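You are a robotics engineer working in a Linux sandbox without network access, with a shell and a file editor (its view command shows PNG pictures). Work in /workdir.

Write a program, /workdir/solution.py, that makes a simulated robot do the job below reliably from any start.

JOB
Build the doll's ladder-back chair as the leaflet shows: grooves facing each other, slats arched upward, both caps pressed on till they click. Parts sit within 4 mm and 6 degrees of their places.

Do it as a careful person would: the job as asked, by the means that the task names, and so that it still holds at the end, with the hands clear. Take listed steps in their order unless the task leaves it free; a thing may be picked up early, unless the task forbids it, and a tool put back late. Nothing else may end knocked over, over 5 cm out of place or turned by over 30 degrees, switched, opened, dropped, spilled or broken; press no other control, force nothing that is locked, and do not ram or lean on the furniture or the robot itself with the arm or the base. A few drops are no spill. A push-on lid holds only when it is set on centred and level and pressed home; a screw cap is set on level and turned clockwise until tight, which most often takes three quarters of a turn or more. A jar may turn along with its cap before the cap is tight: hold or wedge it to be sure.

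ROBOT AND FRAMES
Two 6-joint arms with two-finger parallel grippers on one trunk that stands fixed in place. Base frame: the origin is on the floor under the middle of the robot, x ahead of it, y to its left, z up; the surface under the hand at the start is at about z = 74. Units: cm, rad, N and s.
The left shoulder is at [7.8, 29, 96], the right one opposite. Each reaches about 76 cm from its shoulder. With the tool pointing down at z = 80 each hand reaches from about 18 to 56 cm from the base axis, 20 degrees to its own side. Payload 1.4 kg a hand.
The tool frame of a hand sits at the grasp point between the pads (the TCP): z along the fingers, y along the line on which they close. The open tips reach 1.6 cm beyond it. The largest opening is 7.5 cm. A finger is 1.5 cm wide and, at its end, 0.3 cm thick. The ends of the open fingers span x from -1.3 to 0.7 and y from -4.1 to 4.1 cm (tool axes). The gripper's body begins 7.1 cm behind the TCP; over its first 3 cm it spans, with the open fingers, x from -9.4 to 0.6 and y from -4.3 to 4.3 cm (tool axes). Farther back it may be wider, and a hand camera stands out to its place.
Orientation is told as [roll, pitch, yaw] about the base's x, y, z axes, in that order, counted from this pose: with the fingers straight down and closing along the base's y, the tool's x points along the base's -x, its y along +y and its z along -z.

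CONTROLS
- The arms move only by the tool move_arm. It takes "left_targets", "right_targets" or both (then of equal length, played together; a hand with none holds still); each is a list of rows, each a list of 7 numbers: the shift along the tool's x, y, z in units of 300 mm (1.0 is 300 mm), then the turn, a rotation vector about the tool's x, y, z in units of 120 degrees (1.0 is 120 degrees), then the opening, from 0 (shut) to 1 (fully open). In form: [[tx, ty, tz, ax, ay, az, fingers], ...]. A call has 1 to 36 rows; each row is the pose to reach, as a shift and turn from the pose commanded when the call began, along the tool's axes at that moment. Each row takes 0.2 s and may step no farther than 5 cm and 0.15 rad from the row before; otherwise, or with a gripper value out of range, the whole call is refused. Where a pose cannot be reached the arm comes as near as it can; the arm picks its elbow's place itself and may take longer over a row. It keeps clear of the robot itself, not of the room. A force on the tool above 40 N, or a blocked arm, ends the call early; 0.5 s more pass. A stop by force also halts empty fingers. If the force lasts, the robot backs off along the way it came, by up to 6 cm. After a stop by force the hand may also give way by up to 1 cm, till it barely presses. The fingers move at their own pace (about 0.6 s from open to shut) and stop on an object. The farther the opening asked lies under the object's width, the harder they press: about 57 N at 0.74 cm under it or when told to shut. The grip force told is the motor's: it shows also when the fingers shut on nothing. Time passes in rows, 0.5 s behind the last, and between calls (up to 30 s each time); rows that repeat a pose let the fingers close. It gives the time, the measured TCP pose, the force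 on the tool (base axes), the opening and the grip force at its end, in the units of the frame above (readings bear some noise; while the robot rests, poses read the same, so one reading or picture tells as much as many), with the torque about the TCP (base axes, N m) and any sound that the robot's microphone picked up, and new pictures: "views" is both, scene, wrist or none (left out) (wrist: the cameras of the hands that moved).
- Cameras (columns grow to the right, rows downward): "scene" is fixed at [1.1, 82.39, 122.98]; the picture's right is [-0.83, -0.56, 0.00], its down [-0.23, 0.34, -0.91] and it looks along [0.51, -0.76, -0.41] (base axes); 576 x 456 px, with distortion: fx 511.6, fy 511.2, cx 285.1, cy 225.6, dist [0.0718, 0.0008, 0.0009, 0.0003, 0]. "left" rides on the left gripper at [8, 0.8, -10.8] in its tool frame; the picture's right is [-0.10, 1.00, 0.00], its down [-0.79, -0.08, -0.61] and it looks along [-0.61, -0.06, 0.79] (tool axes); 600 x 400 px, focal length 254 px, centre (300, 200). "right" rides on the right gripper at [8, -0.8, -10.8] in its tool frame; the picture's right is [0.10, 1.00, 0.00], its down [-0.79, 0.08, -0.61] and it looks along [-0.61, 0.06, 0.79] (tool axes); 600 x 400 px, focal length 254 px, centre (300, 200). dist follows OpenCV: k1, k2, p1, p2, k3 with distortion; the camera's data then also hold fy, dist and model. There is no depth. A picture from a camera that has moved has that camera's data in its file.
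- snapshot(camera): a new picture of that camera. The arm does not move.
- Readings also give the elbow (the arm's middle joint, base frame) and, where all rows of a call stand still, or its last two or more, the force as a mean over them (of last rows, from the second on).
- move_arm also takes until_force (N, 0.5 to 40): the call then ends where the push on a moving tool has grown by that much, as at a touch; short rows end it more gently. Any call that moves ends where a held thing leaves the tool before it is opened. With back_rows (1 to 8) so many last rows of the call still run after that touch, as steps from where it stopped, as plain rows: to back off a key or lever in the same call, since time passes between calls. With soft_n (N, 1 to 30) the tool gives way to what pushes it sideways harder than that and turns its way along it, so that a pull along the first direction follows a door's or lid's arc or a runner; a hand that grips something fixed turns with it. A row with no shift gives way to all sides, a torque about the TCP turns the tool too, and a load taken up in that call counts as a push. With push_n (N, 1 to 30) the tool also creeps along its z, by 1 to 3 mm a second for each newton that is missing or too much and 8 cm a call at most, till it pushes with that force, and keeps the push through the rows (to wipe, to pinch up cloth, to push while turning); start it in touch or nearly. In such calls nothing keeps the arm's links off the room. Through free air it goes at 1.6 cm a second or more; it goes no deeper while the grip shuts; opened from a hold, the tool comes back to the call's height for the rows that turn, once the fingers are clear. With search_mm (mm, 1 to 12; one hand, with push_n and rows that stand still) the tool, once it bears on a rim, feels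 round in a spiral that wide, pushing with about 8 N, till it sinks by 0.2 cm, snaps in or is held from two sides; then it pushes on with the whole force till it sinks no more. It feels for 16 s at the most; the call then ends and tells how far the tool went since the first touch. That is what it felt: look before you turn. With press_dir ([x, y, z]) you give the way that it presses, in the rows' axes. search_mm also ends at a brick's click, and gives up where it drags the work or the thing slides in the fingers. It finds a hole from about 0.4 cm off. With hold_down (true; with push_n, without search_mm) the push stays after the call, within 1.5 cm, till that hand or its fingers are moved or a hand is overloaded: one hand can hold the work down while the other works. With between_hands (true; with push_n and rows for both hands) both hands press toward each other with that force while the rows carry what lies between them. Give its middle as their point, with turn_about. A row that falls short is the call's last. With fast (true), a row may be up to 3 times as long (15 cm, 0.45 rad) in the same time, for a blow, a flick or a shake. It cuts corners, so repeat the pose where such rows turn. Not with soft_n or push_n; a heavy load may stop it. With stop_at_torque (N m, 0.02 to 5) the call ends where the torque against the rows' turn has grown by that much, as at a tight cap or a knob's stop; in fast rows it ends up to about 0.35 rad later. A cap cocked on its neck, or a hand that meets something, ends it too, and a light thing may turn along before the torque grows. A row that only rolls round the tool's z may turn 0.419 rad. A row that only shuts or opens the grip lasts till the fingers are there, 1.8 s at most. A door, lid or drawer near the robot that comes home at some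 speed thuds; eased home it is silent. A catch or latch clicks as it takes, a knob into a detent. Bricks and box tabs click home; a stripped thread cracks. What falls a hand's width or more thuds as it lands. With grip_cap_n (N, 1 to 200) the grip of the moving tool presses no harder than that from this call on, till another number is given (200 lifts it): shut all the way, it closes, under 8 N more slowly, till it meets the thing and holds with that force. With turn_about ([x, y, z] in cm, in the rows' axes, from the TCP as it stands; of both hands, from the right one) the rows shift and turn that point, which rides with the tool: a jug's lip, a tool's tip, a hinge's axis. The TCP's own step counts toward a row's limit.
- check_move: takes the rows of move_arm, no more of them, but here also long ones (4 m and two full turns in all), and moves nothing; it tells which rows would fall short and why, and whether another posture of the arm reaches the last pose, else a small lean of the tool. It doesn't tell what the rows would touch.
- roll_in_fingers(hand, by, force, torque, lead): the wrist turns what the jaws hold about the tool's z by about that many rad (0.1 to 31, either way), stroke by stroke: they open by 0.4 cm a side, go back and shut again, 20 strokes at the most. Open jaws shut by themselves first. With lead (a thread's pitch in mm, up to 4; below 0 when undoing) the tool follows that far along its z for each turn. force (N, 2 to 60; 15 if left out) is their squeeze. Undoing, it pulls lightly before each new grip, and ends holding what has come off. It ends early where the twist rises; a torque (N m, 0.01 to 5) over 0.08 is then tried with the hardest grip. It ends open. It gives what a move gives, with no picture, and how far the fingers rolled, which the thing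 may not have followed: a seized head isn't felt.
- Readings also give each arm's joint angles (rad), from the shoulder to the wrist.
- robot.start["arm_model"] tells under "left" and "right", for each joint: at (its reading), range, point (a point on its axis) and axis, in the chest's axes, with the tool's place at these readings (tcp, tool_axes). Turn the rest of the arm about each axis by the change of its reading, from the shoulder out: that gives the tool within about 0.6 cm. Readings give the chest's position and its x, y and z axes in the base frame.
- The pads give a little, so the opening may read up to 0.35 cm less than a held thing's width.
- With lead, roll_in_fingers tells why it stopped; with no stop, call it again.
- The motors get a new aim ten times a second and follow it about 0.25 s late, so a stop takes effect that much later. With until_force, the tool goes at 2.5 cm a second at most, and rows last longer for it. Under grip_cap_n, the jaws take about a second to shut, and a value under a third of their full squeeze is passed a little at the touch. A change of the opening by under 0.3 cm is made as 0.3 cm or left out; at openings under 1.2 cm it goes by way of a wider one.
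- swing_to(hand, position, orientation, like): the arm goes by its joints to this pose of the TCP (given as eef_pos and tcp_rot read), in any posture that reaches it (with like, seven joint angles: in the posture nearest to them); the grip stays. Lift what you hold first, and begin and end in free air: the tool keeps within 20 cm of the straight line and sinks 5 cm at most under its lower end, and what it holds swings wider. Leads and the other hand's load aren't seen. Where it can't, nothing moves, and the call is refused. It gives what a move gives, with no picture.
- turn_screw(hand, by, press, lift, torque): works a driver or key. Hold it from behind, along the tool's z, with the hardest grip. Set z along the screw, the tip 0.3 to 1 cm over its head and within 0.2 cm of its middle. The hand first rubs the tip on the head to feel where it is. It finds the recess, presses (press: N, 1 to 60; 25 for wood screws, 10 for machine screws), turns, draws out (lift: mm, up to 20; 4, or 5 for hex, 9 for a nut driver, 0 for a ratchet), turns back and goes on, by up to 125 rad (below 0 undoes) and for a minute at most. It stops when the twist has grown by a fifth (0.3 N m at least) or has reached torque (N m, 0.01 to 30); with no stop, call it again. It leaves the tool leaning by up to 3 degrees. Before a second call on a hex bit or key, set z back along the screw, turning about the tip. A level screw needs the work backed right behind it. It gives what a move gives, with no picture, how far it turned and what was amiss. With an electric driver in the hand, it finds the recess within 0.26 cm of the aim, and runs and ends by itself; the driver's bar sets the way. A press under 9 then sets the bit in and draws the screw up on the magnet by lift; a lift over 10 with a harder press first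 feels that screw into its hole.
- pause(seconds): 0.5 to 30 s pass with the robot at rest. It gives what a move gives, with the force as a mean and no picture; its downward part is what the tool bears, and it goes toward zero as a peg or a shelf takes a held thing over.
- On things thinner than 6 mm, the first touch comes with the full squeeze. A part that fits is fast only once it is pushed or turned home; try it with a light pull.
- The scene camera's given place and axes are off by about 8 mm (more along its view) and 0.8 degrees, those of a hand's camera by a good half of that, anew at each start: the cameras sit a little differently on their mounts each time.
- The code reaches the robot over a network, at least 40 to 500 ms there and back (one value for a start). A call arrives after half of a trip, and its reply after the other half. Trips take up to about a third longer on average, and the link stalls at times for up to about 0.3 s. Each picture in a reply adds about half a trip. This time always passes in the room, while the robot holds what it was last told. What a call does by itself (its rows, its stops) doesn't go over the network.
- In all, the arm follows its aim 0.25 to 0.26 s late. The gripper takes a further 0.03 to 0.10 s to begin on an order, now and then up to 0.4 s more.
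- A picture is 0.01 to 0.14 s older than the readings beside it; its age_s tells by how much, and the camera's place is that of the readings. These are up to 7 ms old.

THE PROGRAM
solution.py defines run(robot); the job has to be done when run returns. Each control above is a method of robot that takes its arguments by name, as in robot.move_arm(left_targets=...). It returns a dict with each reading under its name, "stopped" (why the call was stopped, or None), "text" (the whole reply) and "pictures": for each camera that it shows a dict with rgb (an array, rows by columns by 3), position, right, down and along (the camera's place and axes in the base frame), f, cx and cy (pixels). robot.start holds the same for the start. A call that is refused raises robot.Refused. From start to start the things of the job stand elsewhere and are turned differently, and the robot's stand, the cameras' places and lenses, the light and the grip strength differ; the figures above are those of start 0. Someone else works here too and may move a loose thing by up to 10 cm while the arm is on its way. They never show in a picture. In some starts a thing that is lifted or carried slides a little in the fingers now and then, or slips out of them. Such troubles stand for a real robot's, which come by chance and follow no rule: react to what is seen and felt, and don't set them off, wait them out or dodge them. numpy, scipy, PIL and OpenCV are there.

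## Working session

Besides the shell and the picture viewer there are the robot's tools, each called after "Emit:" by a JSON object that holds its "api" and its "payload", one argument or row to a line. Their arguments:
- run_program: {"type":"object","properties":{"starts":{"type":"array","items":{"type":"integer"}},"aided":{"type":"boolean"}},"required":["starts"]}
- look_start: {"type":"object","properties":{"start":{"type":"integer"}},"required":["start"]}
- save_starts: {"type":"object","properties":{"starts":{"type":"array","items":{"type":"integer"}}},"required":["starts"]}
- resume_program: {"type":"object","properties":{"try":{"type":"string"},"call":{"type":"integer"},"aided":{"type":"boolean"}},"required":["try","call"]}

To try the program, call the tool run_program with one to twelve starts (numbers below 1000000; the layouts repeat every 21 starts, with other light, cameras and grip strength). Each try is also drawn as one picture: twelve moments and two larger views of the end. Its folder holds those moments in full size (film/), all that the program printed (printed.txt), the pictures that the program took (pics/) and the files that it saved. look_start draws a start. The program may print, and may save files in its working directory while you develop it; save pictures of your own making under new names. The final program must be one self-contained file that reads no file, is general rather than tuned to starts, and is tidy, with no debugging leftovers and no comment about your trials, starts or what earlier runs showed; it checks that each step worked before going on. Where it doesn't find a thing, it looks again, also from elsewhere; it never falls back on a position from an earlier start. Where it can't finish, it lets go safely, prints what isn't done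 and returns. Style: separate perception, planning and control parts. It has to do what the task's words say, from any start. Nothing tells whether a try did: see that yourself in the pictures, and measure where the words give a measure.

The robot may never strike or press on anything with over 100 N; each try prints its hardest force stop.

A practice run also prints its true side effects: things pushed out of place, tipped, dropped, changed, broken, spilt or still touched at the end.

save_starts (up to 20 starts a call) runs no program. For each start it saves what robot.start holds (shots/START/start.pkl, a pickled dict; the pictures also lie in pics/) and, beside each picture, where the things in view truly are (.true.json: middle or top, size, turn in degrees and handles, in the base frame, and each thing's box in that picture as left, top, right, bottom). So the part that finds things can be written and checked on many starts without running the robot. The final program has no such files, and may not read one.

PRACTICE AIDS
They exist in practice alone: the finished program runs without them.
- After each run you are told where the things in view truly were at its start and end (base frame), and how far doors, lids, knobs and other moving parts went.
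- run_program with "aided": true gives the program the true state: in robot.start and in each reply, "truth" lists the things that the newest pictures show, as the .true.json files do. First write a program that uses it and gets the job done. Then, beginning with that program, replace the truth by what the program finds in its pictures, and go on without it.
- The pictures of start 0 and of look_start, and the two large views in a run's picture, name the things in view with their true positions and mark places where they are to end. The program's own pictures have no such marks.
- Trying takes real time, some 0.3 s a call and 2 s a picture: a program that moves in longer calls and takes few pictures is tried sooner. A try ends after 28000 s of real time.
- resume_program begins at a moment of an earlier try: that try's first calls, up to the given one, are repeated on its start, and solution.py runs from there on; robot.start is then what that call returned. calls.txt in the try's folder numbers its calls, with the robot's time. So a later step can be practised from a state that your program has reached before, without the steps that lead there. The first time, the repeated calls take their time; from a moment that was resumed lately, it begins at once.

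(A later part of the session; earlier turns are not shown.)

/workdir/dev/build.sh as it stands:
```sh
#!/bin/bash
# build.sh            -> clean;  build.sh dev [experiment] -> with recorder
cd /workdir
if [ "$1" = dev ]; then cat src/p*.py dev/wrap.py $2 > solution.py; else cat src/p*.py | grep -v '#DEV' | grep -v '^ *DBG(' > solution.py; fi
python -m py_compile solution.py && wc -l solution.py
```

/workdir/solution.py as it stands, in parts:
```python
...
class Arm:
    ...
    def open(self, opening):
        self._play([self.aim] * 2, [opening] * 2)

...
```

```bash
cd /workdir && dev/build.sh && awk 'length>120' solution.py | head; grep -n "DBG\|#DEV" solution.py | head; wc -l solution.py src/*.py; python3 -c "import ast;ast.parse(open('solution.py').read())"; cat dev/fake.py
```

```text
2497 solution.py
  2497 solution.py
   136 src/p0_geometry.py
   247 src/p1_models.py
    62 src/p1b_kin.py
   471 src/p2_perception.py
   342 src/p2b_scene.py
   463 src/p3b_planner.py
   183 src/p4_control.py
   313 src/p5_handling.py
   311 src/p6_job.py
  5025 total
from lib import *
import lib, traceback
def truth_of(s):
    th=[]
    for f in glob.glob(f'/workdir/shots/{s}/pics/*.true.json'):
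        for t in json.load(open(f))['things']:
            if not any(u['name']==t['name'] and np.linalg.norm(np.subtract(u['centre'],t['centre']))<.5 for u in th): th.append(t)
    return th
class Fake:
    def __init__(s,start): s.start=start; s.r=dict(start); s.r['stopped']=None; s.r['text']='heard: snap'; s.rows=0; s.calls=0
    def move_arm(s,**kw):
        h=[h for h in SIDES if h+'_targets' in kw][0]; rows=np.array(kw[h+'_targets']); assert len(rows)<=36
        T0=last=read_pose(s.r,h); s.rows+=len(rows); s.calls+=1
        for row in rows:
            T=T0@from_twist(row[:6]*np.repeat([30,np.radians(120)],3)); d,a=gap(last,T); assert d<5 and a<8.59,(d,a); last=T; assert 0<=row[6]<=1
        s.r=dict(s.r); s.r[h+'_eef_pos']=T[:3,3]; s.r[h+'_tcp_rot']=Rotation.from_matrix((T@FINGERS_DOWN)[:3,:3]).as_euler('xyz'); s.r[h+'_width']=max(row[6]*7.5,s.hold.get(h,0))
        if row[6]>0: s.hold.pop(h,0)
        return s.r
    hold={}
def setup(s):
    st=pickle.load(open(f'../shots/{s}/start.pkl','rb')); R=Fake(st); R.hold={}; b=Builder(R); sc=b.scene; th=truth_of(s)
    P=lambda t: shift(*t['centre'][:2],t['foot_top_z'][0])@turn(Z,t['yaw'])
    get=lambda n: sorted([t for t in th if n in t['name']],key=lambda t:-t['centre'][1])
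    for n,things in (('frame',[sc.frame]),('pad',[sc.pad]),('cap',sc.caps),('board',sc.boards)):
        for x,t in zip(things,get(n)): sc.put(x,None,P(t),spread())
    for p in sc.posts+sc.slats: p.known=True
    x,y,yaw={0: (64.32, -0.66, 5.72), 2: (70.72, 4.36, -8.7), 4: (64.71, 9.0, -3.07), 6: (64.97, 4.76, -5.63), 8: (64.16, 4.24, 0.85), 10: (70.43, -10.29, 2.01), 12: (64.45, 0.82, 0.57), 14: (64.11, 1.4, -0.49), 16: (65.91, 11.74, 1.41), 18: (69.65, 3.44, 1.78), 20: (65.2, 10.86, 0.83), 1: (70.03, 5.3, -0.67), 3: (64.98, 10.07, -2.05), 5: (65.0, 1.28, 0.33), 7: (64.8, 8.32, -1.55), 9: (64.72, -0.14, 1.41), 11: (64.81, -5.82, -1.27), 13: (64.26, 2.93, 1.06), 15: (60.55, 0.49, -0.31), 17: (64.78, 9.71, -0.89), 19: (60.98, 0.41, 1.25)}[s]; sc.put(sc.setting[2],None,shift(x,y,74)@turn(Z,yaw),spread())
    for x in sc.things:
        if not x.known: print('  no truth for',x.kind); sc.put(x,None,shift(29,47,74),spread())
    b.gauge=lambda a:0; b.look=lambda *a,**k: set(); sc.calibrate=lambda:0; sc.lies_otherwise=lambda p:False; sc.report=['aaa99']; sc.choose=lambda t,o:(sc.put(t,*o[0]) or 1,0)
    for a in b.arms.values():
        def grip(w,a=a,g=a.grip): R.hold[a.side]=w-.08; return g(w)
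        a.grip=grip
    return b,R
if __name__=='__main__':
    v='-v' in sys.argv; lib.SKEW=float(os.environ.get('SKEW',20))
    for s in [int(a) for a in sys.argv[1:] if a!='-v']:
        b,R=setup(s); notes=[]
        lib.DBG=(lambda *a: print(*a)) if v else (lambda *a: notes.append(a[0][:4]+':'+a[1][0]) if a[0] in('post','slat','cap','pad','shove') else notes.append('%.1f'%a[1]) if a[0]=='slid' else notes.append('<%s>'%a[3].replace('far ','').replace('off ','').replace('seat ','')) if a[0]=='view' else notes.append('HO') if a[0]=='hand over' else 0)
        lib.Builder=lambda r: b; t=time.time()
        try: run(R); res='ok'
        except Exception as e: res=repr(e)+' '+' '.join(x.name for x in traceback.extract_tb(e.__traceback__)[2:])
        lib.Builder=Builder
        print(s,res,'cpu %.0f rows %d calls %d'%(time.time()-t,R.rows,R.calls),*notes,flush=True)
```

```bash
cd /workdir && cat src/p4_control.py
```

```text
# =============================================================================
# Control
# =============================================================================

class Arm:
    """Drives one soft-jointed arm. Goals are true poses of the tool, as the scene estimates them."""

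    WIDEST = 7.5
    MOST_LEAD = 0.03
    RUN_UP = np.array([0.018, 0.028, 0.02, 0.025, 0.022, 0.025])

    def __init__(self, robot, side, planner, arms):
        self.robot, self.side, self.planner, self.arms = robot, side, planner, arms
        self.scene, self.model = planner.scene, planner.arms[side]
        self.hand = self.scene.hands[side]
        self.reply = robot.start
        self.aim = self.hand.read.T         # the commanded pose
        self.opening = self.WIDEST          # the commanded opening
        self.adrift = False                 # whether the commanded pose is only a guess
        self.clicked = False                # whether something was heard to click home
        self.lead = np.zeros(6)             # how far the joints' aims lie ahead of where they come to rest

    @property
    def tcp(self):
        return self.hand.tcp.world

    @property
    def load(self):
        return next((thing for thing in self.scene.things if thing.parent is self.hand.tcp), None)

    @property
    def hold(self):
        return Grasp(inverse(self.load.T), self.hand.width, self.hand.width, 0.0)

    @property
    def empty(self):
        return self.hand.width < 0.15

    @property
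    def force(self):
        return np.array(self.reply[self.side + '_contact_force'])

    def aside(self, goal, up):
        """How far the tool is from the line on which it is to come down on a goal."""
        return np.linalg.norm(np.cross(goal[:3, 3] - self.tcp[:3, 3], up))

    def _play(self, aims, openings=None):
        """Runs through commanded poses, one each 0.2 s unless a step is too long for that."""
        rows, last = [], self.aim
        for aim, opening in zip(aims, [self.opening] * len(aims) if openings is None else openings):
            distance, angle = gap(last, aim)
            count = int(max(distance / 4.5, angle / 8)) + 1
            rows += [(between(last, aim, (k + 1) / count), opening) for k in range(count)]
            last = aim
        while rows:
            batch = list(itertools.takewhile(lambda row: gap(self.aim, row[0])[1] < 115, rows[:36]))
            rows = rows[len(batch):]
            units = np.repeat([30, np.radians(120)], 3)
            targets = [np.r_[to_twist(inverse(self.aim) @ aim) / units, opening / self.WIDEST].tolist()
                       for aim, opening in batch]
            self._call(self.robot.move_arm, **{self.side + '_targets': targets})
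            self.aim, self.opening = batch[-1]
            self._check()

    def _call(self, control, **arguments):
        try:
            self.reply = control(**arguments)
        except self.robot.Refused as refusal:
            raise Trouble(f'the robot refused a move ({refusal})') from refusal
        self.scene.follow(self.reply, self.side)
        self.clicked |= bool(re.search(r'heard:.*(snap|click)', self.reply['text']))

    def _check(self):
        """Raises a trouble if the last call ended early, which resets both arms' aims, or if the load is gone."""
        fault = self.reply['stopped'] or ''
        if fault:
            for arm in self.arms.values():
                arm.aim, arm.adrift = arm.hand.read.T, True
        elif 'out of reach' in self.reply['text']:
            fault = f'the {self.side} hand has fallen short'
            self.aim, self.adrift = self.model.tcp(self._joints_for(self.tcp)), True
        if self.load and (self.empty or 'left the tool' in fault):
            fault = f'the {self.load.kind} has slipped out'
            self.scene.forget(self.load)
        if fault:
            raise Trouble(fault)

    def anchor(self):
        """Makes the commanded pose certain again, by a swing to it. The hand has to be in free air."""
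        if self.adrift:
            angles = Rotation.from_matrix((self.aim @ FINGERS_DOWN)[:3, :3]).as_euler('xyz')
            posture = [float(angle) for angle in self.reply[self.side + '_joint angles']]
            self._call(self.robot.swing_to, hand=self.side, position=self.aim[:3, 3].tolist(),
                       orientation=angles.tolist(), like=posture)
            self.adrift = False
            self._check()

    def _joints_for(self, tcp):
        return self.hand.joints_at(tcp) + self.lead

    def _aims(self, joints):
        return [self.model.tcp(np.clip(q, self.model.low + 0.015, self.model.high - 0.015)) for q in joints]

    def follow(self, poses, opening=None):
        """Runs through poses. The fingers go to a new opening as soon as they have room for that."""
        poses = poses + poses[-1:]
        change = len(poses)
        if opening not in (None, self.opening):
            change = min(self.planner.first_room(self.side, poses, opening) + 1, len(poses) - 1)
        openings = [self.opening] * change + [opening] * (len(poses) - change)
        self._play(self._aims([self._joints_for(T) for T in poses]), openings)

    def travel(self, goal, opening=None):
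        """Goes to a goal on a path that is clear, by way of the hand's resting place if need be."""
        way = self.planner.path(self.side, goal, opening)
        if not way and (detour := self.planner.path(self.side, self.planner.lookout(self.side))):
            self.follow(detour)
            way = self.planner.path(self.side, goal, opening)
        if not way:
            raise Trouble(f'the {self.side} hand has no free way')
        self.follow(way, opening)

    def glide(self, goal, step=0.5):
        """Goes straight to a goal."""
        start, end = self.model.joints(self.aim), self._joints_for(goal)
        distance, angle = gap(self.aim, self.model.tcp(end))
        shares = np.linspace(0, 1, int(max(distance, angle / 3) / step) + 2)[1:]
        line = [self.model.joints(between(self.model.tcp(start), self.model.tcp(end), share)) for share in shares]
        self._play(self._aims(line + [end]))

    def settle(self, goal, trust=1.0, up=Z):
        """Comes down on a goal with every joint from the same side as ever, so that friction and play repeat.

        What the joints then still trail by is learnt, as far as `trust` says.
        """
        if self.aside(goal, up) > 5:
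            raise Trouble(f'the {self.side} hand is not where it should be')
        end = self._joints_for(goal)
        above = self._joints_for(shift(*up) @ goal) - end
        sense = np.where(above > (-0.006, -0.001, -0.001, -0.001, np.inf, -0.006), 1, -1)
        run_up = sense * np.maximum(np.abs(above), self.RUN_UP)
        top = self.model.tcp(end + run_up)
        way_up = [between(self.aim, top, share) for share in np.linspace(0, 1, int(gap(self.aim, top)[0]) + 2)[1:]]
        way_down = [end + share * run_up for share in (1, 0.7, 0.4, 0.2, 0.07, 0, 0)]
        self._play(self._aims([self.model.joints(T) for T in way_up] + way_down))
        trail = self.model.joints(self.aim) - self.model.joints(self.hand.read.T)
        self.lead += trust * (np.clip(trail, -self.MOST_LEAD, self.MOST_LEAD) - self.lead)

    def press(self, point, goal, *forces):
        """Bears down, with each force in turn, on what the tool at about the pose `goal` touches at a point."""
        if (np.array(gap(self.tcp, goal)) > (2.5, 8)).any():
            raise Trouble(f'the {self.side} hand is not where it should be')
        joints, unloaded = [self.model.joints(self.aim)], self._joints_for(goal)
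        for force in forces:
            end = unloaded + self.model.give(unloaded, -force * Z, point)
            joints += [*np.linspace(joints[-1], end, int(np.abs(end - joints[-1]).max() / 0.012) + 2)[1:], end, end]
        self._play(self._aims(joints[1:]))

    def grip(self, width):
        """Shuts the fingers, slowly till they are about to touch. Unless they stop at this width, they open again."""
        before, holds = self.opening, False
        openings = list(np.arange(width + 0.1, before - 0.3, 0.5)[::-1]) + [0.0] * 2
        try:
            self._play([self.aim] * len(openings), openings)
            DBG('grip', self.hand.width, self.force)
            holds = abs(self.hand.width - width) < 0.35 and not self.empty
        finally:
            if not holds:
                self.open(before)
        return holds

    def slacken(self):
        """Eases the squeeze off step by step, so that the fingers don't flick what they hold as they open."""
        openings = np.repeat(self.hand.width + np.arange(-0.6, 0.5, 0.32), 2)
        self._play([self.aim] * len(openings), openings)

    def open(self, opening):
        self._play([self.aim] * 2, [opening] * 2)

    def snapshot(self):
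        self.scene.see(self.side, self.robot.snapshot(camera=self.side)['pictures'][self.side])
```

```bash
cd /workdir && cat src/p5_handling.py src/p6_job.py
```

```text
class Handler:
    """What the two arms can do together: look for things, take them, pass them on and put them in."""

    def __init__(self, robot):
        self.scene = Scene(robot.start)
        self.planner = Planner(self.scene)
        self.arms = {}
        for side in SIDES:
            self.arms[side] = Arm(robot, side, self.planner, self.arms)
        self.frame = self.scene.frame

    def other(self, arm):
        return self.arms[other_side(arm.side)]

    # ---- Looking

    def look(self, arms=None, things=None):
        """Takes pictures and updates the scene. Returns the things that are not where they were thought to be."""
        for arm in arms or self.arms.values():
            if arm.side not in self.scene.views:
                arm.snapshot()
        astray = self.scene.track(things or self.scene.known())
        if astray: DBG('astray', [t.kind for t in astray], *self.scene.report)  #DEV
        return astray

    def observe(self, arm, touched=0.0):
        """Looks at the part in a hand and at the chair with both cameras; a touch may have shifted them."""
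        scene = self.scene
        scene.loosen(self.frame, touched * spread(0, 0, 0.04, 0.6, 0.6))
        scene.loosen(arm.hand.tcp, touched * loose(0.1, 0.5))
        for thing in [self.frame, arm.load] + scene.fitted(scene.posts):
            scene.jolt(thing, touched)
        return self.look(things=scene.family(self.frame) + [arm.load]) & {self.frame, arm.load}

    def verify(self, arm, touched=0.0):
        for thing in self.observe(arm, touched):
            raise Trouble(f'the {thing.kind} is not where it was')

    def gauge(self, arm):
        arm.snapshot()
        self.scene.gauge(arm.load)

    def search(self, wanted, goals, least):
        """Takes each hand to a goal and looks from there for the wanted things. Tells whether all are known then."""
        scene = self.scene
        for arm in self.arms.values():
            self.reach(arm, goals(arm), 0.0)
        for thing in self.look() & set(wanted + scene.setting):
            if not thing.held:
                scene.forget(thing)
        for thing in wanted:
            if not thing.known and thing.parent is None and (scene.boards[0].known or thing is scene.boards[0]):
                demand = min(least, scene.SURE_MATCH) if thing in scene.setting + [self.frame] else least
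                if not scene.find(thing, 14, scene.CLEAR_MATCH):
                    scene.find(thing, np.inf, demand)
                DBG('find', thing.kind, thing.known, thing.centre, heading(thing.world[:3, 0]), tilt(thing.world))
        return all(thing.known for thing in wanted)

    def survey(self, wanted):
        """Looks over the table, from more places and with less demand if need be, till the wanted things are found."""
        planner = self.planner

        def close_by(arm):
            missed = next(thing for thing in wanted if not thing.known)
            if arm.load or not self.frame.known or missed.centre[2] < TABLE_Z:
                return planner.lookout(arm.side)
            goal = planner.viewpoint(arm.side, np.r_[missed.centre[:2], TABLE_Z + 1.5] + circle(4, 0, 6), 55)
            goal = raised(goal, max(0, TABLE_Z + 9 + missed.shape.radius - goal[2, 3]))
            return goal if planner.path(arm.side, goal, 0.0) else planner.lookout(arm.side)

        lookouts = [lambda arm, k=k: planner.lookout(arm.side, k) for k in range(len(planner.LOOKOUTS))]
        for least, goals in itertools.product((0.57, 0.48), lookouts[:1] + [close_by] + lookouts[1:]):
            if self.search(wanted, goals, least):
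                return

    def watch(self, worker, points, elevation):
        """Brings the idle hand's camera to where it sees the points from the side."""
        arm = self.other(worker)
        across = heading(np.mean(points, 0) - worker.hand.camera.position)
        arm.travel(self.planner.viewpoint(arm.side, points, elevation, across), 0.0)

    # ---- Taking and putting down

    def cramped(self, arm):
        return self.planner.clearance(arm.side, arm.tcp, self.planner.obstacles(arm.side, False), loaded=True) < 3.0

    def lift_clear(self, arm):
        for _ in range(4):
            if self.cramped(arm):
                arm.glide(self.planner.retreat(arm.side), 1.0)

    def rest(self, arm, lookout=0):
        goal = self.planner.lookout(arm.side, lookout)
        if gap(arm.tcp, goal)[0] > 4:
            arm.travel(goal)

    def reach(self, arm, goal, opening=None):
        """Takes a hand to a goal; the other one steps back first if it is in the way."""
        planner = self.planner
        for lookout in (0, 1):
            rooms = [planner.clearance(arm.side, T, planner.obstacles(arm.side, both), opening, True)
                     for T in (goal, between(arm.tcp, goal, 0.5)) for both in (True, False)]
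            if all(shared >= min(alone, planner.ROOM_TO_PASS) for shared, alone in (rooms[:2], rooms[2:])):
                if way := planner.path(arm.side, goal, opening):
                    return arm.follow(way, opening)
            self.rest(self.other(arm), lookout)
        return arm.travel(goal, opening)

    def approach(self, arm, part, grasp, lengthwise=False):
        """Steers a hand by sight to just short of a grasp, from above or along its fingers.

        Tells whether it got there; it doesn't where the part is found to lie so that a new plan is needed.
        """
        scene, T = self.scene, grasp.lean @ grasp.T
        up = -(part.world @ T)[:3, 2] if lengthwise else Z

        def short_by(distance):
            return shift(*distance * up) @ part.world @ T

        rise = 4.5 if lengthwise else part.vertices[:, 2].max() + 3.2 - short_by(0)[2, 3]
        if part.held:
            arm.travel(short_by(rise + 1), grasp.opening)
        else:
            self.reach(arm, short_by(rise + 1), grasp.opening)
            scene.jolt(part.lineage[-1])
        arm.settle(short_by(rise), up=up)
        for attempt in range(5):
            if part in self.look([arm]) or (attempt == 0 and scene.lies_otherwise(part)):
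                if part.held or not scene.find(part, 12, scene.SURE_MATCH + 0.04):
                    scene.distrust(part)
                    raise Trouble(f'the {part.kind} is not where it was')
                DBG('found otherwise', part.kind, part.centre, tilt(part.world))
                return False
            miss = np.abs(to_twist(inverse(short_by(0.4)) @ arm.tcp)[:3])
            DBG('approach', part.kind, tw(inverse(short_by(0.4)) @ arm.tcp), *scene.report)
            out_of_reach = self.planner.slack(arm.side, short_by(0)) < -0.05
            if out_of_reach or (arm.aside(short_by(0), up) > 2.5 and not lengthwise):
                DBG('replan', float(self.planner.slack(arm.side, short_by(0))), float(arm.aside(short_by(0), up)))
                return False
            if (miss < (0.22, 0.12, 0.22)).all():
                break
            arm.settle(short_by(0.4), 0.7, up)
        return miss.max() < 0.9

    def pick(self, arm, part, grasp, lift=0.0):
        """Takes a part from where it rests, or out of the other hand. It is left there if a new plan is needed."""
        scene = self.scene
        if not self.approach(arm, part, grasp, part.held):
            if part.held:
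                raise Trouble(f'the {arm.side} hand does not get at the {part.kind}')
            self.lift_clear(arm)
            return
        goal = part.world @ grasp.lean @ grasp.T
        tip = apply(goal, 1.6 * Z)
        arm.glide(raised(goal, -0.25 * (tip[2] < scene.ground(tip) + 0.25)), 0.2)
        off = to_twist(inverse(goal) @ arm.tcp) * (1, 0, 1, 0, 1, 0)
        if not arm.grip(grasp.width):
            scene.distrust(part)
            raise Trouble(f'the fingers did not close on the {part.kind}')
        scene.hold(part, arm.hand, inverse(grasp.T @ from_twist(off)))
        if lift:
            arm.glide(raised(arm.tcp, lift + 1.3))

    def change_hold(self, giver, targets):
        """Passes a part to the other hand, or lays it down handily, toward a hold that gets it to a target."""
        part, taker = giver.load, self.other(giver)
        self.gauge(giver)
        plan = self.planner.relay(part, [(giver.side, giver.hold)], targets)
        if plan is None:
            self.lay_down(giver, targets)
            return
        meeting, grasp = plan[1]
        DBG('hand over', giver.side, meeting[:3, 3], self.planner.arms[giver.side].joints(meeting), tw(grasp.T))
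        self.rest(taker)
        self.reach(giver, meeting)
        self.gauge(giver)
        taker.travel(part.world @ grasp.T @ shift(z=-5.5), grasp.opening)
        try:
            self.pick(taker, part, grasp)
            giver.open(giver.hand.width + 1.0)
        finally:
            idle = giver if taker.load else taker
            idle.glide(idle.tcp @ shift(z=-5), 1.0)
        self.rest(giver)

    def place_chair(self, part):
        """Sets the chair where both arms can work on it, and out of the way of a part that is wanted."""
        scene, planner = self.scene, self.planner
        farthest, most_askew = (7, 20) if scene.fitted(scene.posts) else (4, 12)
        for _ in range(6):
            stands = self.frame.world
            askew = gap(stands, planner.stance(stands[:3, 3]))[1] > most_askew
            near = np.linalg.norm(stands[:3, 3] - planner.BEST_SITE) < farthest
            if near and not askew:
                if part.held or scene.fitted([part]) or planner.picks(part, all_grasps_for(part.kind)):
                    return
            goal = planner.site(part)
            if gap(stands, goal)[0] < 1.5 and not askew:
                return
            self.shove(self.frame, grasps_for('frame'), goal)
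        raise Trouble('the chair does not come to stand where it should')

    def take(self, part, places, lift):
        """Gets a part into a hand that can bring it to one of some places. Gives the arm and the place's number."""
        planner = self.planner
        for _ in range(7):
            self.place_chair(part)
            targets = [self.frame.world @ place for place in places]
            arm = next((arm for arm in self.arms.values() if arm.load is part), None)
            if arm:
                number = planner.best_place(arm.side, arm.hold, targets, 0.5)[1]
                if number is not None and (held_from_above(part) or part.kind == 'cap'):
                    return arm, number
                self.change_hold(arm, targets)
            elif choice := planner.first_hold(part, targets):
                DBG(part.kind, choice[0], tw(choice[1].T), tilt(choice[1].lean))
                self.pick(self.arms[choice[0]], part, choice[1], lift)
            else:
                self.scene.distrust(part)
                raise Trouble(f'no hand can take the {part.kind} as it lies')
        raise Trouble(f'no hand gets a good hold of the {part.kind}')

    def let_go(self, arm, parent, T, doubt, room=2.0):
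        part = arm.load
        self.scene.put(part, parent, T, doubt)
        arm.open(min(arm.hand.width + room, arm.WIDEST))

    def set_down(self, arm, place):
        """Lowers the thing in a hand to a place just under it, lets go and looks whether it stays there."""
        thing, goal = arm.load, place @ inverse(arm.load.T)
        arm.settle(raised(goal, 0.8))
        arm.glide(raised(goal, -0.1), 0.25)
        self.let_go(arm, None, level_with(place, thing.world), spread())
        self.scene.jolt(thing, 1.5)
        arm.glide(raised(arm.tcp, 4), 1.0)
        if thing in self.look([arm]):
            raise Trouble(f'the {thing.kind} is not where it was put')

    def shove(self, thing, grasps, goal):
        """Carries a thing low over the table to a goal's spot, and turns it toward the goal."""
        side, grasp, angle = self.planner.shove(thing, grasps, goal)
        DBG('shove', side, grasp.T[:3, 3], angle, goal[:2, 3])
        arm, rest = self.arms[side], thing.world
        self.pick(arm, thing, grasp, 1.0)
        if not thing.held:
            return
        self.rest(self.other(arm))
        count = int(max(gap(rest, goal)[0] / 1.2, abs(angle) / 5)) + 2
        way = [slide(level_with(rest, thing.world), goal[:3, 3], angle, share) for share in np.linspace(0, 1, count)]
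        arm.follow([raised(T, 1.8) @ inverse(thing.T) for T in way])
        self.set_down(arm, way[-1])

    def lay_down(self, arm, targets=()):
        """Leaves the part in a hand on a free bit of the table."""
        place = self.planner.resting_place(arm.side, arm.load, targets)
        DBG('lay down', arm.side, place[:3, 3])
        self.reach(arm, raised(place @ arm.hold.T, 3))
        self.set_down(arm, place)

    # ---- Putting in

    def offer(self, arm, mating, elevation):
        """Carries a part to above its opening, high enough even if it slides, and sets the other hand to watch."""
        self.rest(self.other(arm))
        for height in (2.5 + self.scene.overhang(mating.part), 3.5):
            self.gauge(arm)
            self.reach(arm, mating.tool(z=height))
        self.watch(arm, apply(mating.opening, corners((-0.5, 0.5), (-0.5, 0.5), (0.1, 1.5))), elevation)
        arm.settle(mating.tool(z=2.4))
        self.scene.jolt(mating.part, 3)
        self.scene.jolt(self.frame)
        self.look()
        DBG('offer', mating.offset, tw(mating.part.T), *self.scene.report)
        self.verify(arm)
        arm.settle(mating.tool(z=1.0), 0.6)
        self.verify(arm, 0.3)
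        DBG('offer', mating.offset, *self.scene.report)

    def engage(self, arm, matings, wiggle=0.0, leeway=0.45):
        """Lowers a part till each of its points in turn has entered its opening; tries anew where one lands on a rim.

        With a `wiggle` it feels about by so much on the way down, and twists to and fro where it catches in the mouth.
        A point that is more than `leeway` off has gone past its opening.
        """
        stood, aside = self.frame.world, np.zeros(2)
        for attempt in range(16):
            arm.settle(matings[0].tool(z=0.45), 0.35)
            self.verify(arm, 1.0 if attempt else 0.3)
            DBG('hover', matings[0].offset, tw(inverse(matings[0].tool()) @ arm.tcp)[3:], min(self.scene.report, key=lambda r: r[3:]))
            if gap(stood, self.frame.world)[0] > 2 or tilt(self.frame.world) > 4:
                raise Trouble('the chair has shifted')
            if np.abs(matings[0].offset[:2]).max() > 0.22:
                continue
            for mating, depth in zip(matings, (0.5 + 0.6 * wiggle, 0.7)):
                heights = np.arange(0.3, -depth, -0.035 if wiggle else -0.2)
                phases = np.outer(np.arange(len(heights)), (1.1, 1.45)) + self.scene.random.uniform(0, 2 * np.pi, 2)
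                sway = aside + wiggle * np.sin(phases)
                arm.follow([mating.tool(x, y, z) for (x, y), z in zip(sway, heights)] + [mating.tool(*aside, -depth)])
                self.verify(arm, 1.0)
                if wiggle and mating.offset[2] > -0.2 and np.abs(mating.offset[:2]).max() < 0.1:
< truncated lines 303-336 >
...caps, [scene.pad])
                for part in sorted(parts, key=rank) if part not in self.done]

    def sits(self, part, near=0.3, square=4.0):
        """Whether a part is seen in its place, within a distance and an angle."""
        distance, angle = self.scene.misfit(part)
        DBG('sits', part.kind, distance, angle, part.kind == 'slat' and self.scene.bite(part), *self.scene.report)
        return distance < near and angle < square

    def withdraw(self, arm, way):
        """Takes an opened hand away from the chair and looks how that stands."""
        scene = self.scene
        arm.glide(shift(*way) @ arm.tcp, 1.2)
        scene.put(self.frame, None, on_table(self.frame.world), flat(0.4, 3))
        for post in scene.fitted(scene.posts):
            scene.jolt(post)
        return self.look()

    def fit_post(self, post):
        inside, places = bool(self.scene.fitted([post])), [place for _, place in self.scene.places(post)]
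        arm, number = self.take(post, places, 0.0 if inside else 3.0)
        place = places[number]
        mating = Mating(post, (0, 0, 0), pose(place[:3, :3], 0), self.frame, place[:3, 3] + TENON * Z)
        if not inside:
            self.offer(arm, mating, 35)
            self.engage(arm, [mating], 0.3)
        for force in (2, 5, 9, 14):
            arm.press(post.position, mating.tool(z=-TENON), force)
            self.observe(arm, 1.0)
            DBG('seat', mating.offset, arm.force)
            if mating.offset[2] < 0.12 - TENON:
                break
        arm.press(post.position, mating.tool(z=mating.offset[2]), 0)
        if mating.offset[2] > -TENON / 2:
            raise Trouble('the post jams in its socket')
        self.let_go(arm, self.frame, place, spread(0.02, 0.02, 0.2, 0.7, 0.7, 1.5), 2.8)
        if post in self.withdraw(arm, 8.5 * Z) or not self.sits(post):
            raise Trouble('the post is not home in its socket')

    def face_chair(self):
        """Brings the right hand's camera square before the chair's back."""
        back = apply(self.frame.world, [apply(rung, (x, -1, 2)) for rung in RUNGS for x in (-2.5, 2.5)])
        self.reach(self.arms['right'], self.planner.viewpoint('right', back, 25, heading(self.frame.world[:3, 0])), 0.0)
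        return back

    def surround_chair(self):
        """Brings both cameras to where they see the chair from two sides."""
        self.watch(self.arms['right'], self.face_chair(), 30)

    def locate(self, part, options):
        """Looks at which of some poses in the chair a part has come to rest. Tells whether that is its place."""
        scene = self.scene
        if self.frame in self.look(things=[thing for thing in scene.known() if thing is not part]):
            raise Trouble('the frame is not where it was')
        if scene.choose(part, options)[0] < scene.FAIR_MATCH:
            scene.forget(part)
            raise Trouble(f'the {part.kind} is not in the chair')
        return self.sits(part, 0.25, 3.0) if part.kind == 'pad' else self.sits(part)

    def fit_slat(self, slat):
        scene = self.scene
        if not scene.fitted([slat]):
            self.thread_slat(slat)
        for _ in range(4):
            self.face_chair()
            down = self.locate(slat, scene.in_grooves(slat))
            wedged = not scene.grooved(slat)
            if wedged and not scene.fitted(scene.caps) and self.planner.picks(slat, grasps_for('slat')):
                self.thread_slat(slat)
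            elif down:
                return
            else:
                self.push_down(slat)
        raise Trouble('the slat sticks in the grooves')

    def thread_slat(self, slat):
        """Enters a slat's ends into the grooves, one after the other, slides it down and lets go."""
        scene, rung = self.scene, self.scene.places(slat)[0][1]
        places = [raised(GROOVES_TOP, 3.5) @ way for way in EITHER_WAY]
        arm, number = self.take(slat, places, 4.5 if scene.fitted([slat]) else 2.0)
        way = EITHER_WAY[number]
        ahead = int(np.sign((way @ inverse(slat.T))[0, 2]))
        matings = []
        for m in (ahead, -ahead):
            post, = (post for post in scene.posts if post.T[0, 3] * m > 0)
            end = apply(way, m * SLAT_OUTER * X)
            matings.append(Mating(slat, end, turn(Y, 6 * ahead) @ way, post, (0.44, 0, POST_TOP)))
        sliding, aside = Mating(slat, (0, 0, 0), way, self.frame, GROOVES_TOP[:3, 3]), -0.12 * ahead
        self.offer(arm, matings[0], 25)
        for _ in range(5):
            self.engage(arm, matings, leeway=0.26)
            deepest = self.planner.deepest(arm.side, sliding.tool(), 1.0, GROOVES_TOP[2, 3] - rung[2, 3])
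            # The posts give way to a slat that is led off the middle, so it is steered by sight, stage by stage.
            for depth in np.linspace(1.0, deepest, 3):
                arm.glide(sliding.tool(x=aside, z=-depth))
                self.observe(arm, 1.0)
                DBG('slid', depth, sliding.offset, scene.bite(slat), float(aside), arm.force)
                aside = np.clip(aside - 0.8 * sliding.offset[0], -0.5, 0.5)
            if scene.grooved(slat):
                self.let_go(arm, self.frame, rung @ way, spread(0.05, 0.05, 0.1, 0.7, 0.7, 0.7), 1.6)
                with scene.ignoring(slat):
                    self.withdraw(arm, (deepest + 1.5) * Z)
                return
            arm.glide(sliding.tool(z=2.0))
            self.verify(arm, 1.0)
        raise Trouble('an end of the slat keeps missing its groove')

    def push_down(self, slat):
        """Sets the shut fingertips on a slat that sticks in the grooves and pushes it down."""
        place = self.scene.places(slat)[0][1]
        with self.scene.ignoring(slat):
            choice = self.planner.transfer(slat, pokes_at(slat_band(0)[1] * Z), [self.frame.world @ place])
        if choice is None:
            raise Trouble('no hand gets at the slat')
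        arm, poke = self.arms[choice[0]], choice[1]
        DBG('poke', arm.side, tw(poke.T))
        if self.approach(arm, slat, poke):
            start, depth = slat.world @ poke.T, slat.T[2, 3] - place[2, 3] + 0.3
            arm.glide(raised(start, -depth), 0.3)
            arm.press(apply(arm.tcp, 1.6 * Z), raised(start, -depth), 2)
            self.scene.put(slat, self.frame, place, spread(0.1, 0.1, 0.2, 3, 2, 2))
            self.withdraw(arm, (depth + 3) * Z)

    def fit_cap(self, cap):
        inside, places = bool(self.scene.fitted([cap])), self.scene.places(cap)
        if inside and cap.parent in self.clicked:
            return
        arm, number = self.take(cap, [post.T @ place for post, place in places], 0.0 if inside else 2.0)
        post, place = places[number]
        if not inside:
            mating = Mating(cap, (0, 0, 0), turn(Z, heading((post.T @ place)[:3, 0])), post, PIN_TOP * Z)
            self.offer(arm, mating, 15)
            self.engage(arm, [mating])
        try:
            firm = self.press_cap(arm, post, self.scene.places(post)[0][1] @ place)
        finally:
            if arm.load:
                arm.press(cap.position, arm.tcp, 0)
                arm.slacken()
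                self.let_go(arm, post, place, spread(0.03, 0.03, 0.1, 1, 1))
        if arm.clicked or firm:
            self.clicked.append(post)
        if cap in self.withdraw(arm, 4 * Z):
            raise Trouble('the cap is not on its pin')
        if post not in self.clicked:
            raise Trouble('the cap has yet to be pressed home')

    def press_cap(self, arm, post, home):
        """Presses the cap in hand straight down, ever harder till it clicks. One held from the side is only set on.

        Sounds are heard only during a call, so the push comes in strokes. Tells whether the cap bore the hardest one,
        as only a cap that is home does.
        """
        cap, arm.clicked = arm.load, False
        home = on_table(self.frame.world) @ home
        goal = home @ inverse(cap.T)
        for forces in ([4], [9], [18, 9], [22, 9], [24]) if held_from_above(cap) else ([1],):
            goal = shift(*apply(home, BALL_Z * Z) - apply(goal @ cap.T, BALL_Z * Z)) @ goal
            arm.press(cap.position, goal, *forces)
            if arm.clicked:
                break
            self.verify(arm, 1.0)
            DBG('press', forces, cap.seen_from(post)[:3, 3], arm.force, tilt(cap.seen_from(post)), tilt(post.world), tilt(self.frame.world))
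            if tilt(self.frame.world) > 3 or gap(cap.world, post.world @ ON_PIN)[0] > 0.7:
                raise Trouble('the cap does not go down straight')
        return arm.force[2] > 19

    def fit_pad(self, pad):
        if not self.scene.fitted([pad]):
            self.lay_in_pad(pad)
        for _ in range(4):
            self.surround_chair()
            if self.locate(pad, self.scene.in_seat()):
                return
            self.nudge_pad(pad)
        raise Trouble('the pad does not lie flat in the seat')

    def lay_in_pad(self, pad):
        """Sets the pad against the front of the recess, with the hand leaning away from the back, and lets it sink."""
        front, lean = (0, RECESS_Y[0] + 0.2, SEAT_Z), turn(X, 15)
        arm, number = self.take(pad, [shift(*front) @ lean @ shift(y=PAD_Y) @ way for way in EITHER_WAY], 2.0)
        way = EITHER_WAY[number]
        mating = Mating(pad, apply(way, -PAD_Y * Y), lean @ way, self.frame, front)
        self.offer(arm, mating, 40)
        self.engage(arm, [mating], 0.2)
        arm.glide(mating.tool(y=-0.75, z=-0.35), 0.15)
        self.observe(arm, 1.0); DBG('pull', mating.offset, tilt(self.frame.world))  #DEV
        self.let_go(arm, self.frame, SEAT @ way, spread(0.05, 0.1, 0.2, 4, 1, 1), 0.8)
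        self.withdraw(arm, -4 * arm.tcp[:3, 2])

    def nudge_pad(self, pad):
        """Pushes the pad, with one finger, off the rim on which it has caught."""
        underside = apply(inverse(SEAT) @ pad.seen_from(self.frame), corners((-PAD_X, PAD_X), (-PAD_Y, PAD_Y), [0]))
        outward = max((X, -X, Y, -Y),
                      key=lambda way: np.sort(underside @ way)[2:].mean() - abs(way) @ (PAD_X, PAD_Y, 0))
        overlap = (underside @ outward).max() - abs(outward) @ (PAD_X, PAD_Y, 0)
        # Behind the pad, the hand only just spans the pad and the seat's front.
        run_up = overlap / 2 + 0.2 if outward is Y else overlap + 0.45
        beside = apply(SEAT, outward * (PAD_X + 0.8, PAD_Y, 0) + run_up * outward + 1.1 * Z)
        above = [self.frame.world @ shift(z=1.8)]
        options = [(hook.cost + self.planner.best_place(side, hook, above, 0.3)[0], side, hook)
                   for side in SIDES for hook in hooks_at(beside)]
        cost, side, hook = min(options, key=lambda option: option[0])
        DBG('nudge', outward, float(overlap), float(cost), side, tw(hook.T))
        if cost == np.inf:
            raise Trouble('no hand gets at the pad')
        arm = self.arms[side]
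        if self.approach(arm, self.frame, hook._replace(T=raised(hook.T, 1.8) @ shift(z=0.4)), True):
            stands = self.frame.world
            for step in (0 * Z, -(run_up + 0.7) * outward, 0.5 * outward, 0.3 * outward + Z):
                arm.glide(stands @ shift(*step) @ hook.T, 0.2)
            self.scene.put(pad, *self.scene.in_seat()[0])
            self.withdraw(arm, -5 * arm.tcp[:3, 2])

    def inspect(self):
        """Looks from two sides whether all that was put in is still in its place."""
        scene = self.scene
        for part in self.done:
            scene.loosen(part, loose(0.1, 1))
        self.surround_chair()
        if self.frame in self.look():
            raise Trouble('the frame is not where it was')
        DBG('inspect', [(part.kind[:2], int(100 * (scene.match(scene.views.values(), part) or 0))) for part in self.done])
        for part in self.done:
            least = scene.SURE_MATCH - (0.1 if part.kind == 'cap' else 0.02) + 0.12 * scene.off_colour(part)
            if (scene.match(scene.views.values(), part) or 1.0) < least:
                scene.forget(part)
        gone = [part for part in self.done if not part.known or (part.kind != 'cap' and not self.sits(part, 0.4, 6.0))]
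        scene.doubted -= set(self.done)
        self.done = [part for part in self.done if part not in gone]
        for part in gone:
            raise Trouble(f'the {part.kind} has left its place')

    def back_off(self, empty_hands):
        """Takes the hands to their resting places, the freer one first, and, if so told, lays down what they hold."""
        for arm in 2 * sorted(self.arms.values(), key=self.cramped):
            try:
                if arm.load is self.frame:
                    self.set_down(arm, on_table(self.frame.world))
                self.lift_clear(arm)
                self.rest(arm)
                arm.anchor()
                if arm.load and empty_hands:
                    self.lay_down(arm)
            except SETBACKS as trouble:
                DBG('TROUBLE in back_off', trouble, '' if isinstance(trouble, Trouble) else __import__('traceback').format_exc())
                print(f'Setback: {trouble}.')

    def work(self):
        """Goes on from wherever the job stands till it is finished."""
        scene = self.scene
        steps = {'post': self.fit_post, 'slat': self.fit_slat, 'cap': self.fit_cap, 'pad': self.fit_pad}
        self.survey(scene.setting + [self.frame] + self.to_do())
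        scene.doubted |= set(self.done)
        while self.to_do():
            part = self.to_do()[0]
            if part in scene.doubted and part.parent is None:
                scene.forget(part)
                self.survey([self.frame, part])
            for thing in (self.frame, part):
                if not thing.known:
                    raise Trouble(f'the {thing.kind} is nowhere to be seen')
            if scene.doubted & set(self.done) and not part.held:
                self.inspect()
            steps[part.kind](part)
            self.done.append(part)
            scene.doubted.discard(part)
        self.inspect()

    def build(self):
        self.scene.calibrate()
        setbacks = []           # for each setback, how many parts were done by then
        while (stuck := setbacks.count(len(self.done))) < self.PATIENCE:
            try:
                self.planner.whim = 2.0 * max(0, stuck - 1)
                self.work()
                break
            except SETBACKS as trouble:
                DBG('TROUBLE', trouble, '' if isinstance(trouble, Trouble) else __import__('traceback').format_exc())
                print(f'Setback: {trouble}.')
                setbacks.append(len(self.done))
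                self.back_off(setbacks.count(len(self.done)) in (self.PATIENCE // 2, self.PATIENCE))
        self.back_off(True)
        missing = ', '.join(part.kind for part in self.to_do())
        print(f'Not done: {missing}.' if missing else 'The chair is built.')


def run(robot):
    Builder(robot).build()
```

```bash
cd /workdir/dev && export OMP_NUM_THREADS=1 OPENBLAS_NUM_THREADS=1; (timeout 400 python3 fake.py 8 &  timeout 400 python3 fake.py 0; wait)
```

```text
The chair is built.
0 ok cpu 116 rows 1701 calls 183 shov:l post:r <23 -46 1.0> post:l <26 10 1.0> slat:l <20 35 1.0> 1.0 3.2 5.5 <26 -0 1.0> slat:l <20 35 1.0> 1.0 3.2 5.4 <26 -0 1.0> slat:l <20 35 1.0> 1.0 2.4 3.8 <26 -0 1.0> cap:l <26 5 1.0> cap:r <26 3 1.0> pad:r <29 49 1.0> <20 -0 0.8> <26 6 1.0> <20 -0 0.8> <26 6 1.0>
The chair is built.
8 ok cpu 127 rows 1752 calls 181 shov:r post:r <23 -46 1.0> post:l <26 10 1.0> slat:l <20 35 1.0> 1.0 3.2 5.5 <26 -0 1.0> slat:l <20 35 1.0> 1.0 3.2 5.4 <26 -0 1.0> slat:l <20 35 1.0> 1.0 2.4 3.8 <26 -0 1.0> cap:l <26 5 1.0> cap:r <26 3 1.0> pad:r <29 49 1.0> <20 -0 0.8> <23 6 1.0> <20 -0 0.8> <23 6 1.0>
```

```bash
cd /workdir && cat dev/x_res.py; cat dev/wrap.py; ls runs | tail -15; sed -n 365,385p runs/038_start147/calls.txt | cut -c1-200; sed -n 300,340p <(cat src/p5_handling.py src/p6_job.py)
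```

```text
def main(robot):
    b=resumed(robot,'021_start50',333)
    b.fit_slat(b.to_do()[0])
    b.back_off(False)


# ---- development wrapper
import pickle, time, traceback, re, os
np.set_printoptions(precision=2, suppress=True, linewidth=200)
def tw(T):
    t=to_twist(T); t[3:]=np.degrees(t[3:]); return t
def dump_state(b):
    sc=b.scene; idx=lambda n: None if n is None else (sc.nodes.index(n) if n in sc.nodes else 'keep')
    return dict(offsets={h:x.error.offsets for h,x in sc.hands.items()},cov=sc.covariance.astype(np.float64), nodes=[(idx(n.parent),n.T,n.known) for n in sc.nodes],
        hands={h:(x.read.T,x.width) for h,x in sc.hands.items()}, arms={h:(a.aim,a.opening,a.lead.copy()) for h,a in b.arms.items()},
        extra={k:v for k,v in vars(b).items() if isinstance(v,(int,float,np.ndarray))}, done=[sc.nodes.index(n) for n in getattr(b,'done',[])])
def load_state(b,s):
    sc=b.scene; sc.covariance=np.pad(s['cov'],(0,len(sc.covariance)-len(s['cov']))); sc.views={}
    for n,(p,T,k) in zip(sc.nodes,s['nodes']):
        if p!='keep': n.parent=None if p is None else sc.nodes[p]
        n.T,n.known=T,k
    for h,(T,w) in s['hands'].items(): sc.hands[h].read.T=T; sc.hands[h].open_to(w)
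    for h,x in sc.hands.items():
        W=x.tcp.world; T=x.error.T; x.error.offsets=np.zeros(6); x.error.follow()
        if 'offsets' in s: x.error.offsets=s['offsets'][h]; x.error.follow(); continue
        A=np.linalg.inv(x.error.freedom.T@np.diag(1/loose(.3,.6)**2)@x.error.freedom+np.diag(1/x.error.DOUBT**2))@x.error.freedom.T@np.diag(1/loose(.3,.6)**2)
        x.error.nudge(A@to_twist(inverse(x.read.T)@W)); x.tcp.T=inverse(x.error.world)@W
        M=np.eye(len(sc.covariance)); M[x.tcp.slot,x.error.slot]=np.eye(6); M[x.error.slot,x.error.slot]=0; sc.covariance=M@sc.covariance@M.T
        G=np.zeros((len(M),6)); G[x.error.slot]=np.eye(6); G[x.tcp.slot]=-x.error.freedom; sc.covariance+=G*(x.error.DOUBT/3)**2@G.T
    for h,(aim,o,l) in s['arms'].items(): b.arms[h].aim,b.arms[h].opening,b.arms[h].lead=aim,o,l.copy()
    vars(b).update(s['extra']); b.done=[sc.nodes[i] for i in s['done']]
class Rec:
    def __init__(self,robot):
        self.robot=robot; self.start=robot.start; self.Refused=robot.Refused; self.log=[dict(name='start',r=robot.start,state=None)]; self.b=None
    def __getattr__(self,name):
        def f(**kw):
            if self.b: self.log[-1]['state']=dump_state(self.b)
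            r=getattr(self.robot,name)(**kw)
            self.log.append(dict(name=name,kw=kw,r=r,state=None,stack=[x.name for x in traceback.extract_stack() if x.filename==f.__code__.co_filename][1:-1]))
            odd=[x for x in r['text'].split('\n') if not re.match(r'(time_s|left_|right_|chest|taken|stops so far|\w+ joints allow|truth)',x)]
            if odd: DBG('   ',' | '.join(odd)[:300])
            return r
        return f
REC=None
def DBG(*a): print('[%d]'%(len(REC.log)-1 if REC else 0),*[round(x,2) if isinstance(x,float) else x for x in a],file=open('dbg.txt','a'))
_init=Builder.__init__
def _init2(self,robot):
    _init(self,robot); robot.b=self
Builder.__init__=_init2
def resumed(robot,run,call):
    log=pickle.load(open(f'/workdir/runs/{run}/log.pkl','rb')); now=robot.start
    robot.start=log[0]['r']; b=Builder(robot); load_state(b,log[call]['state']); robot.log=log[:call+1]
    for l in robot.log[1:]: l['r'].pop('pictures',0)
    b.clicked=[c.parent for c in b.scene.caps if c in b.done]
    for a in b.arms.values(): a.reply=log[max(i for i in range(call+1) if log[i]['name']=='move_arm')]['r']
    return b
_run=globals().get('run')
def run(robot):
    global REC
    REC=Rec(robot); t0=time.time()
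    try: (globals().get('main') or _run)(REC)
    except Exception: DBG(traceback.format_exc()); print(traceback.format_exc()[-200:])
    finally:
        if REC.b: REC.log[-1]['state']=dump_state(REC.b)
        pickle.dump(REC.log,open('log.pkl','wb')); print('calls',len(REC.log),'pics',sum(l['name']=='snapshot' for l in REC.log),'wall %.0f cpu %.0f'%(time.time()-t0,time.process_time()))
037_start133
037_start134
037_start135
038_start136
038_start137
038_start138
038_start139
038_start140
038_start141
038_start142
038_start143
038_start144
038_start145
038_start146
038_start147
365 763.4 s snapshot
366 763.7 s snapshot
367 766.7 s move_arm
368 766.9 s snapshot
369 767.1 s snapshot
370 769.8 s move_arm
371 769.9 s snapshot
372 770.2 s snapshot
373 773.0 s move_arm
374 774.3 s move_arm
375 776.0 s move_arm
376 776.1 s snapshot
377 776.4 s snapshot
378 781.3 s move_arm
379 783.0 s move_arm
380 786.3 s move_arm
381 787.7 s move_arm
382 788.8 s move_arm
383 788.9 s snapshot
384 789.1 s snapshot
385 795.5 s move_arm
                arm.follow([mating.tool(x, y, z) for (x, y), z in zip(sway, heights)] + [mating.tool(*aside, -depth)])
                self.verify(arm, 1.0)
                if wiggle and mating.offset[2] > -0.2 and np.abs(mating.offset[:2]).max() < 0.1:
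                    DBG('shallow', mating.offset, arm.force)
                    twists = [turn(Z, 3.5 * np.sin(phase)) for phase in np.linspace(0, 6 * np.pi, 25)]
                    arm.follow([about(mating.opening[:3, 3], twist) @ mating.tool(z=-2 * depth) for twist in twists])
                    self.verify(arm, 1.0)
                DBG('DOWN', mating.offset, arm.force, min(self.scene.report, key=lambda r: r[3:]))
                if mating.offset[2] > -0.2 or np.abs(mating.offset[:2]).max() > leeway:
                    aside = np.clip(aside - 0.6 * mating.offset[:2], -wiggle, wiggle)
                    break
            else:
                return
        raise Trouble(f'the {arm.load.kind} does not go in')


# =============================================================================
# The job
# =============================================================================

class Builder(Handler):
    """Carries out the leaflet's steps and checks each of them."""

    PATIENCE = 10           # setbacks with one part before it gives up

    def __init__(self, robot):
        super().__init__(robot)
        self.done, self.clicked = [], []

    def to_do(self):
        """The parts that are not yet done, in the leaflet's order; of like ones, any that is under way comes first."""
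        scene = self.scene

        def rank(part):
            return not part.held, not scene.fitted([part]), part.parent is not None

        return [part for parts in (scene.posts, scene.slats, scene.caps, [scene.pad])
                for part in sorted(parts, key=rank) if part not in self.done]

    def sits(self, part, near=0.3, square=4.0):
        """Whether a part is seen in its place, within a distance and an angle."""
```

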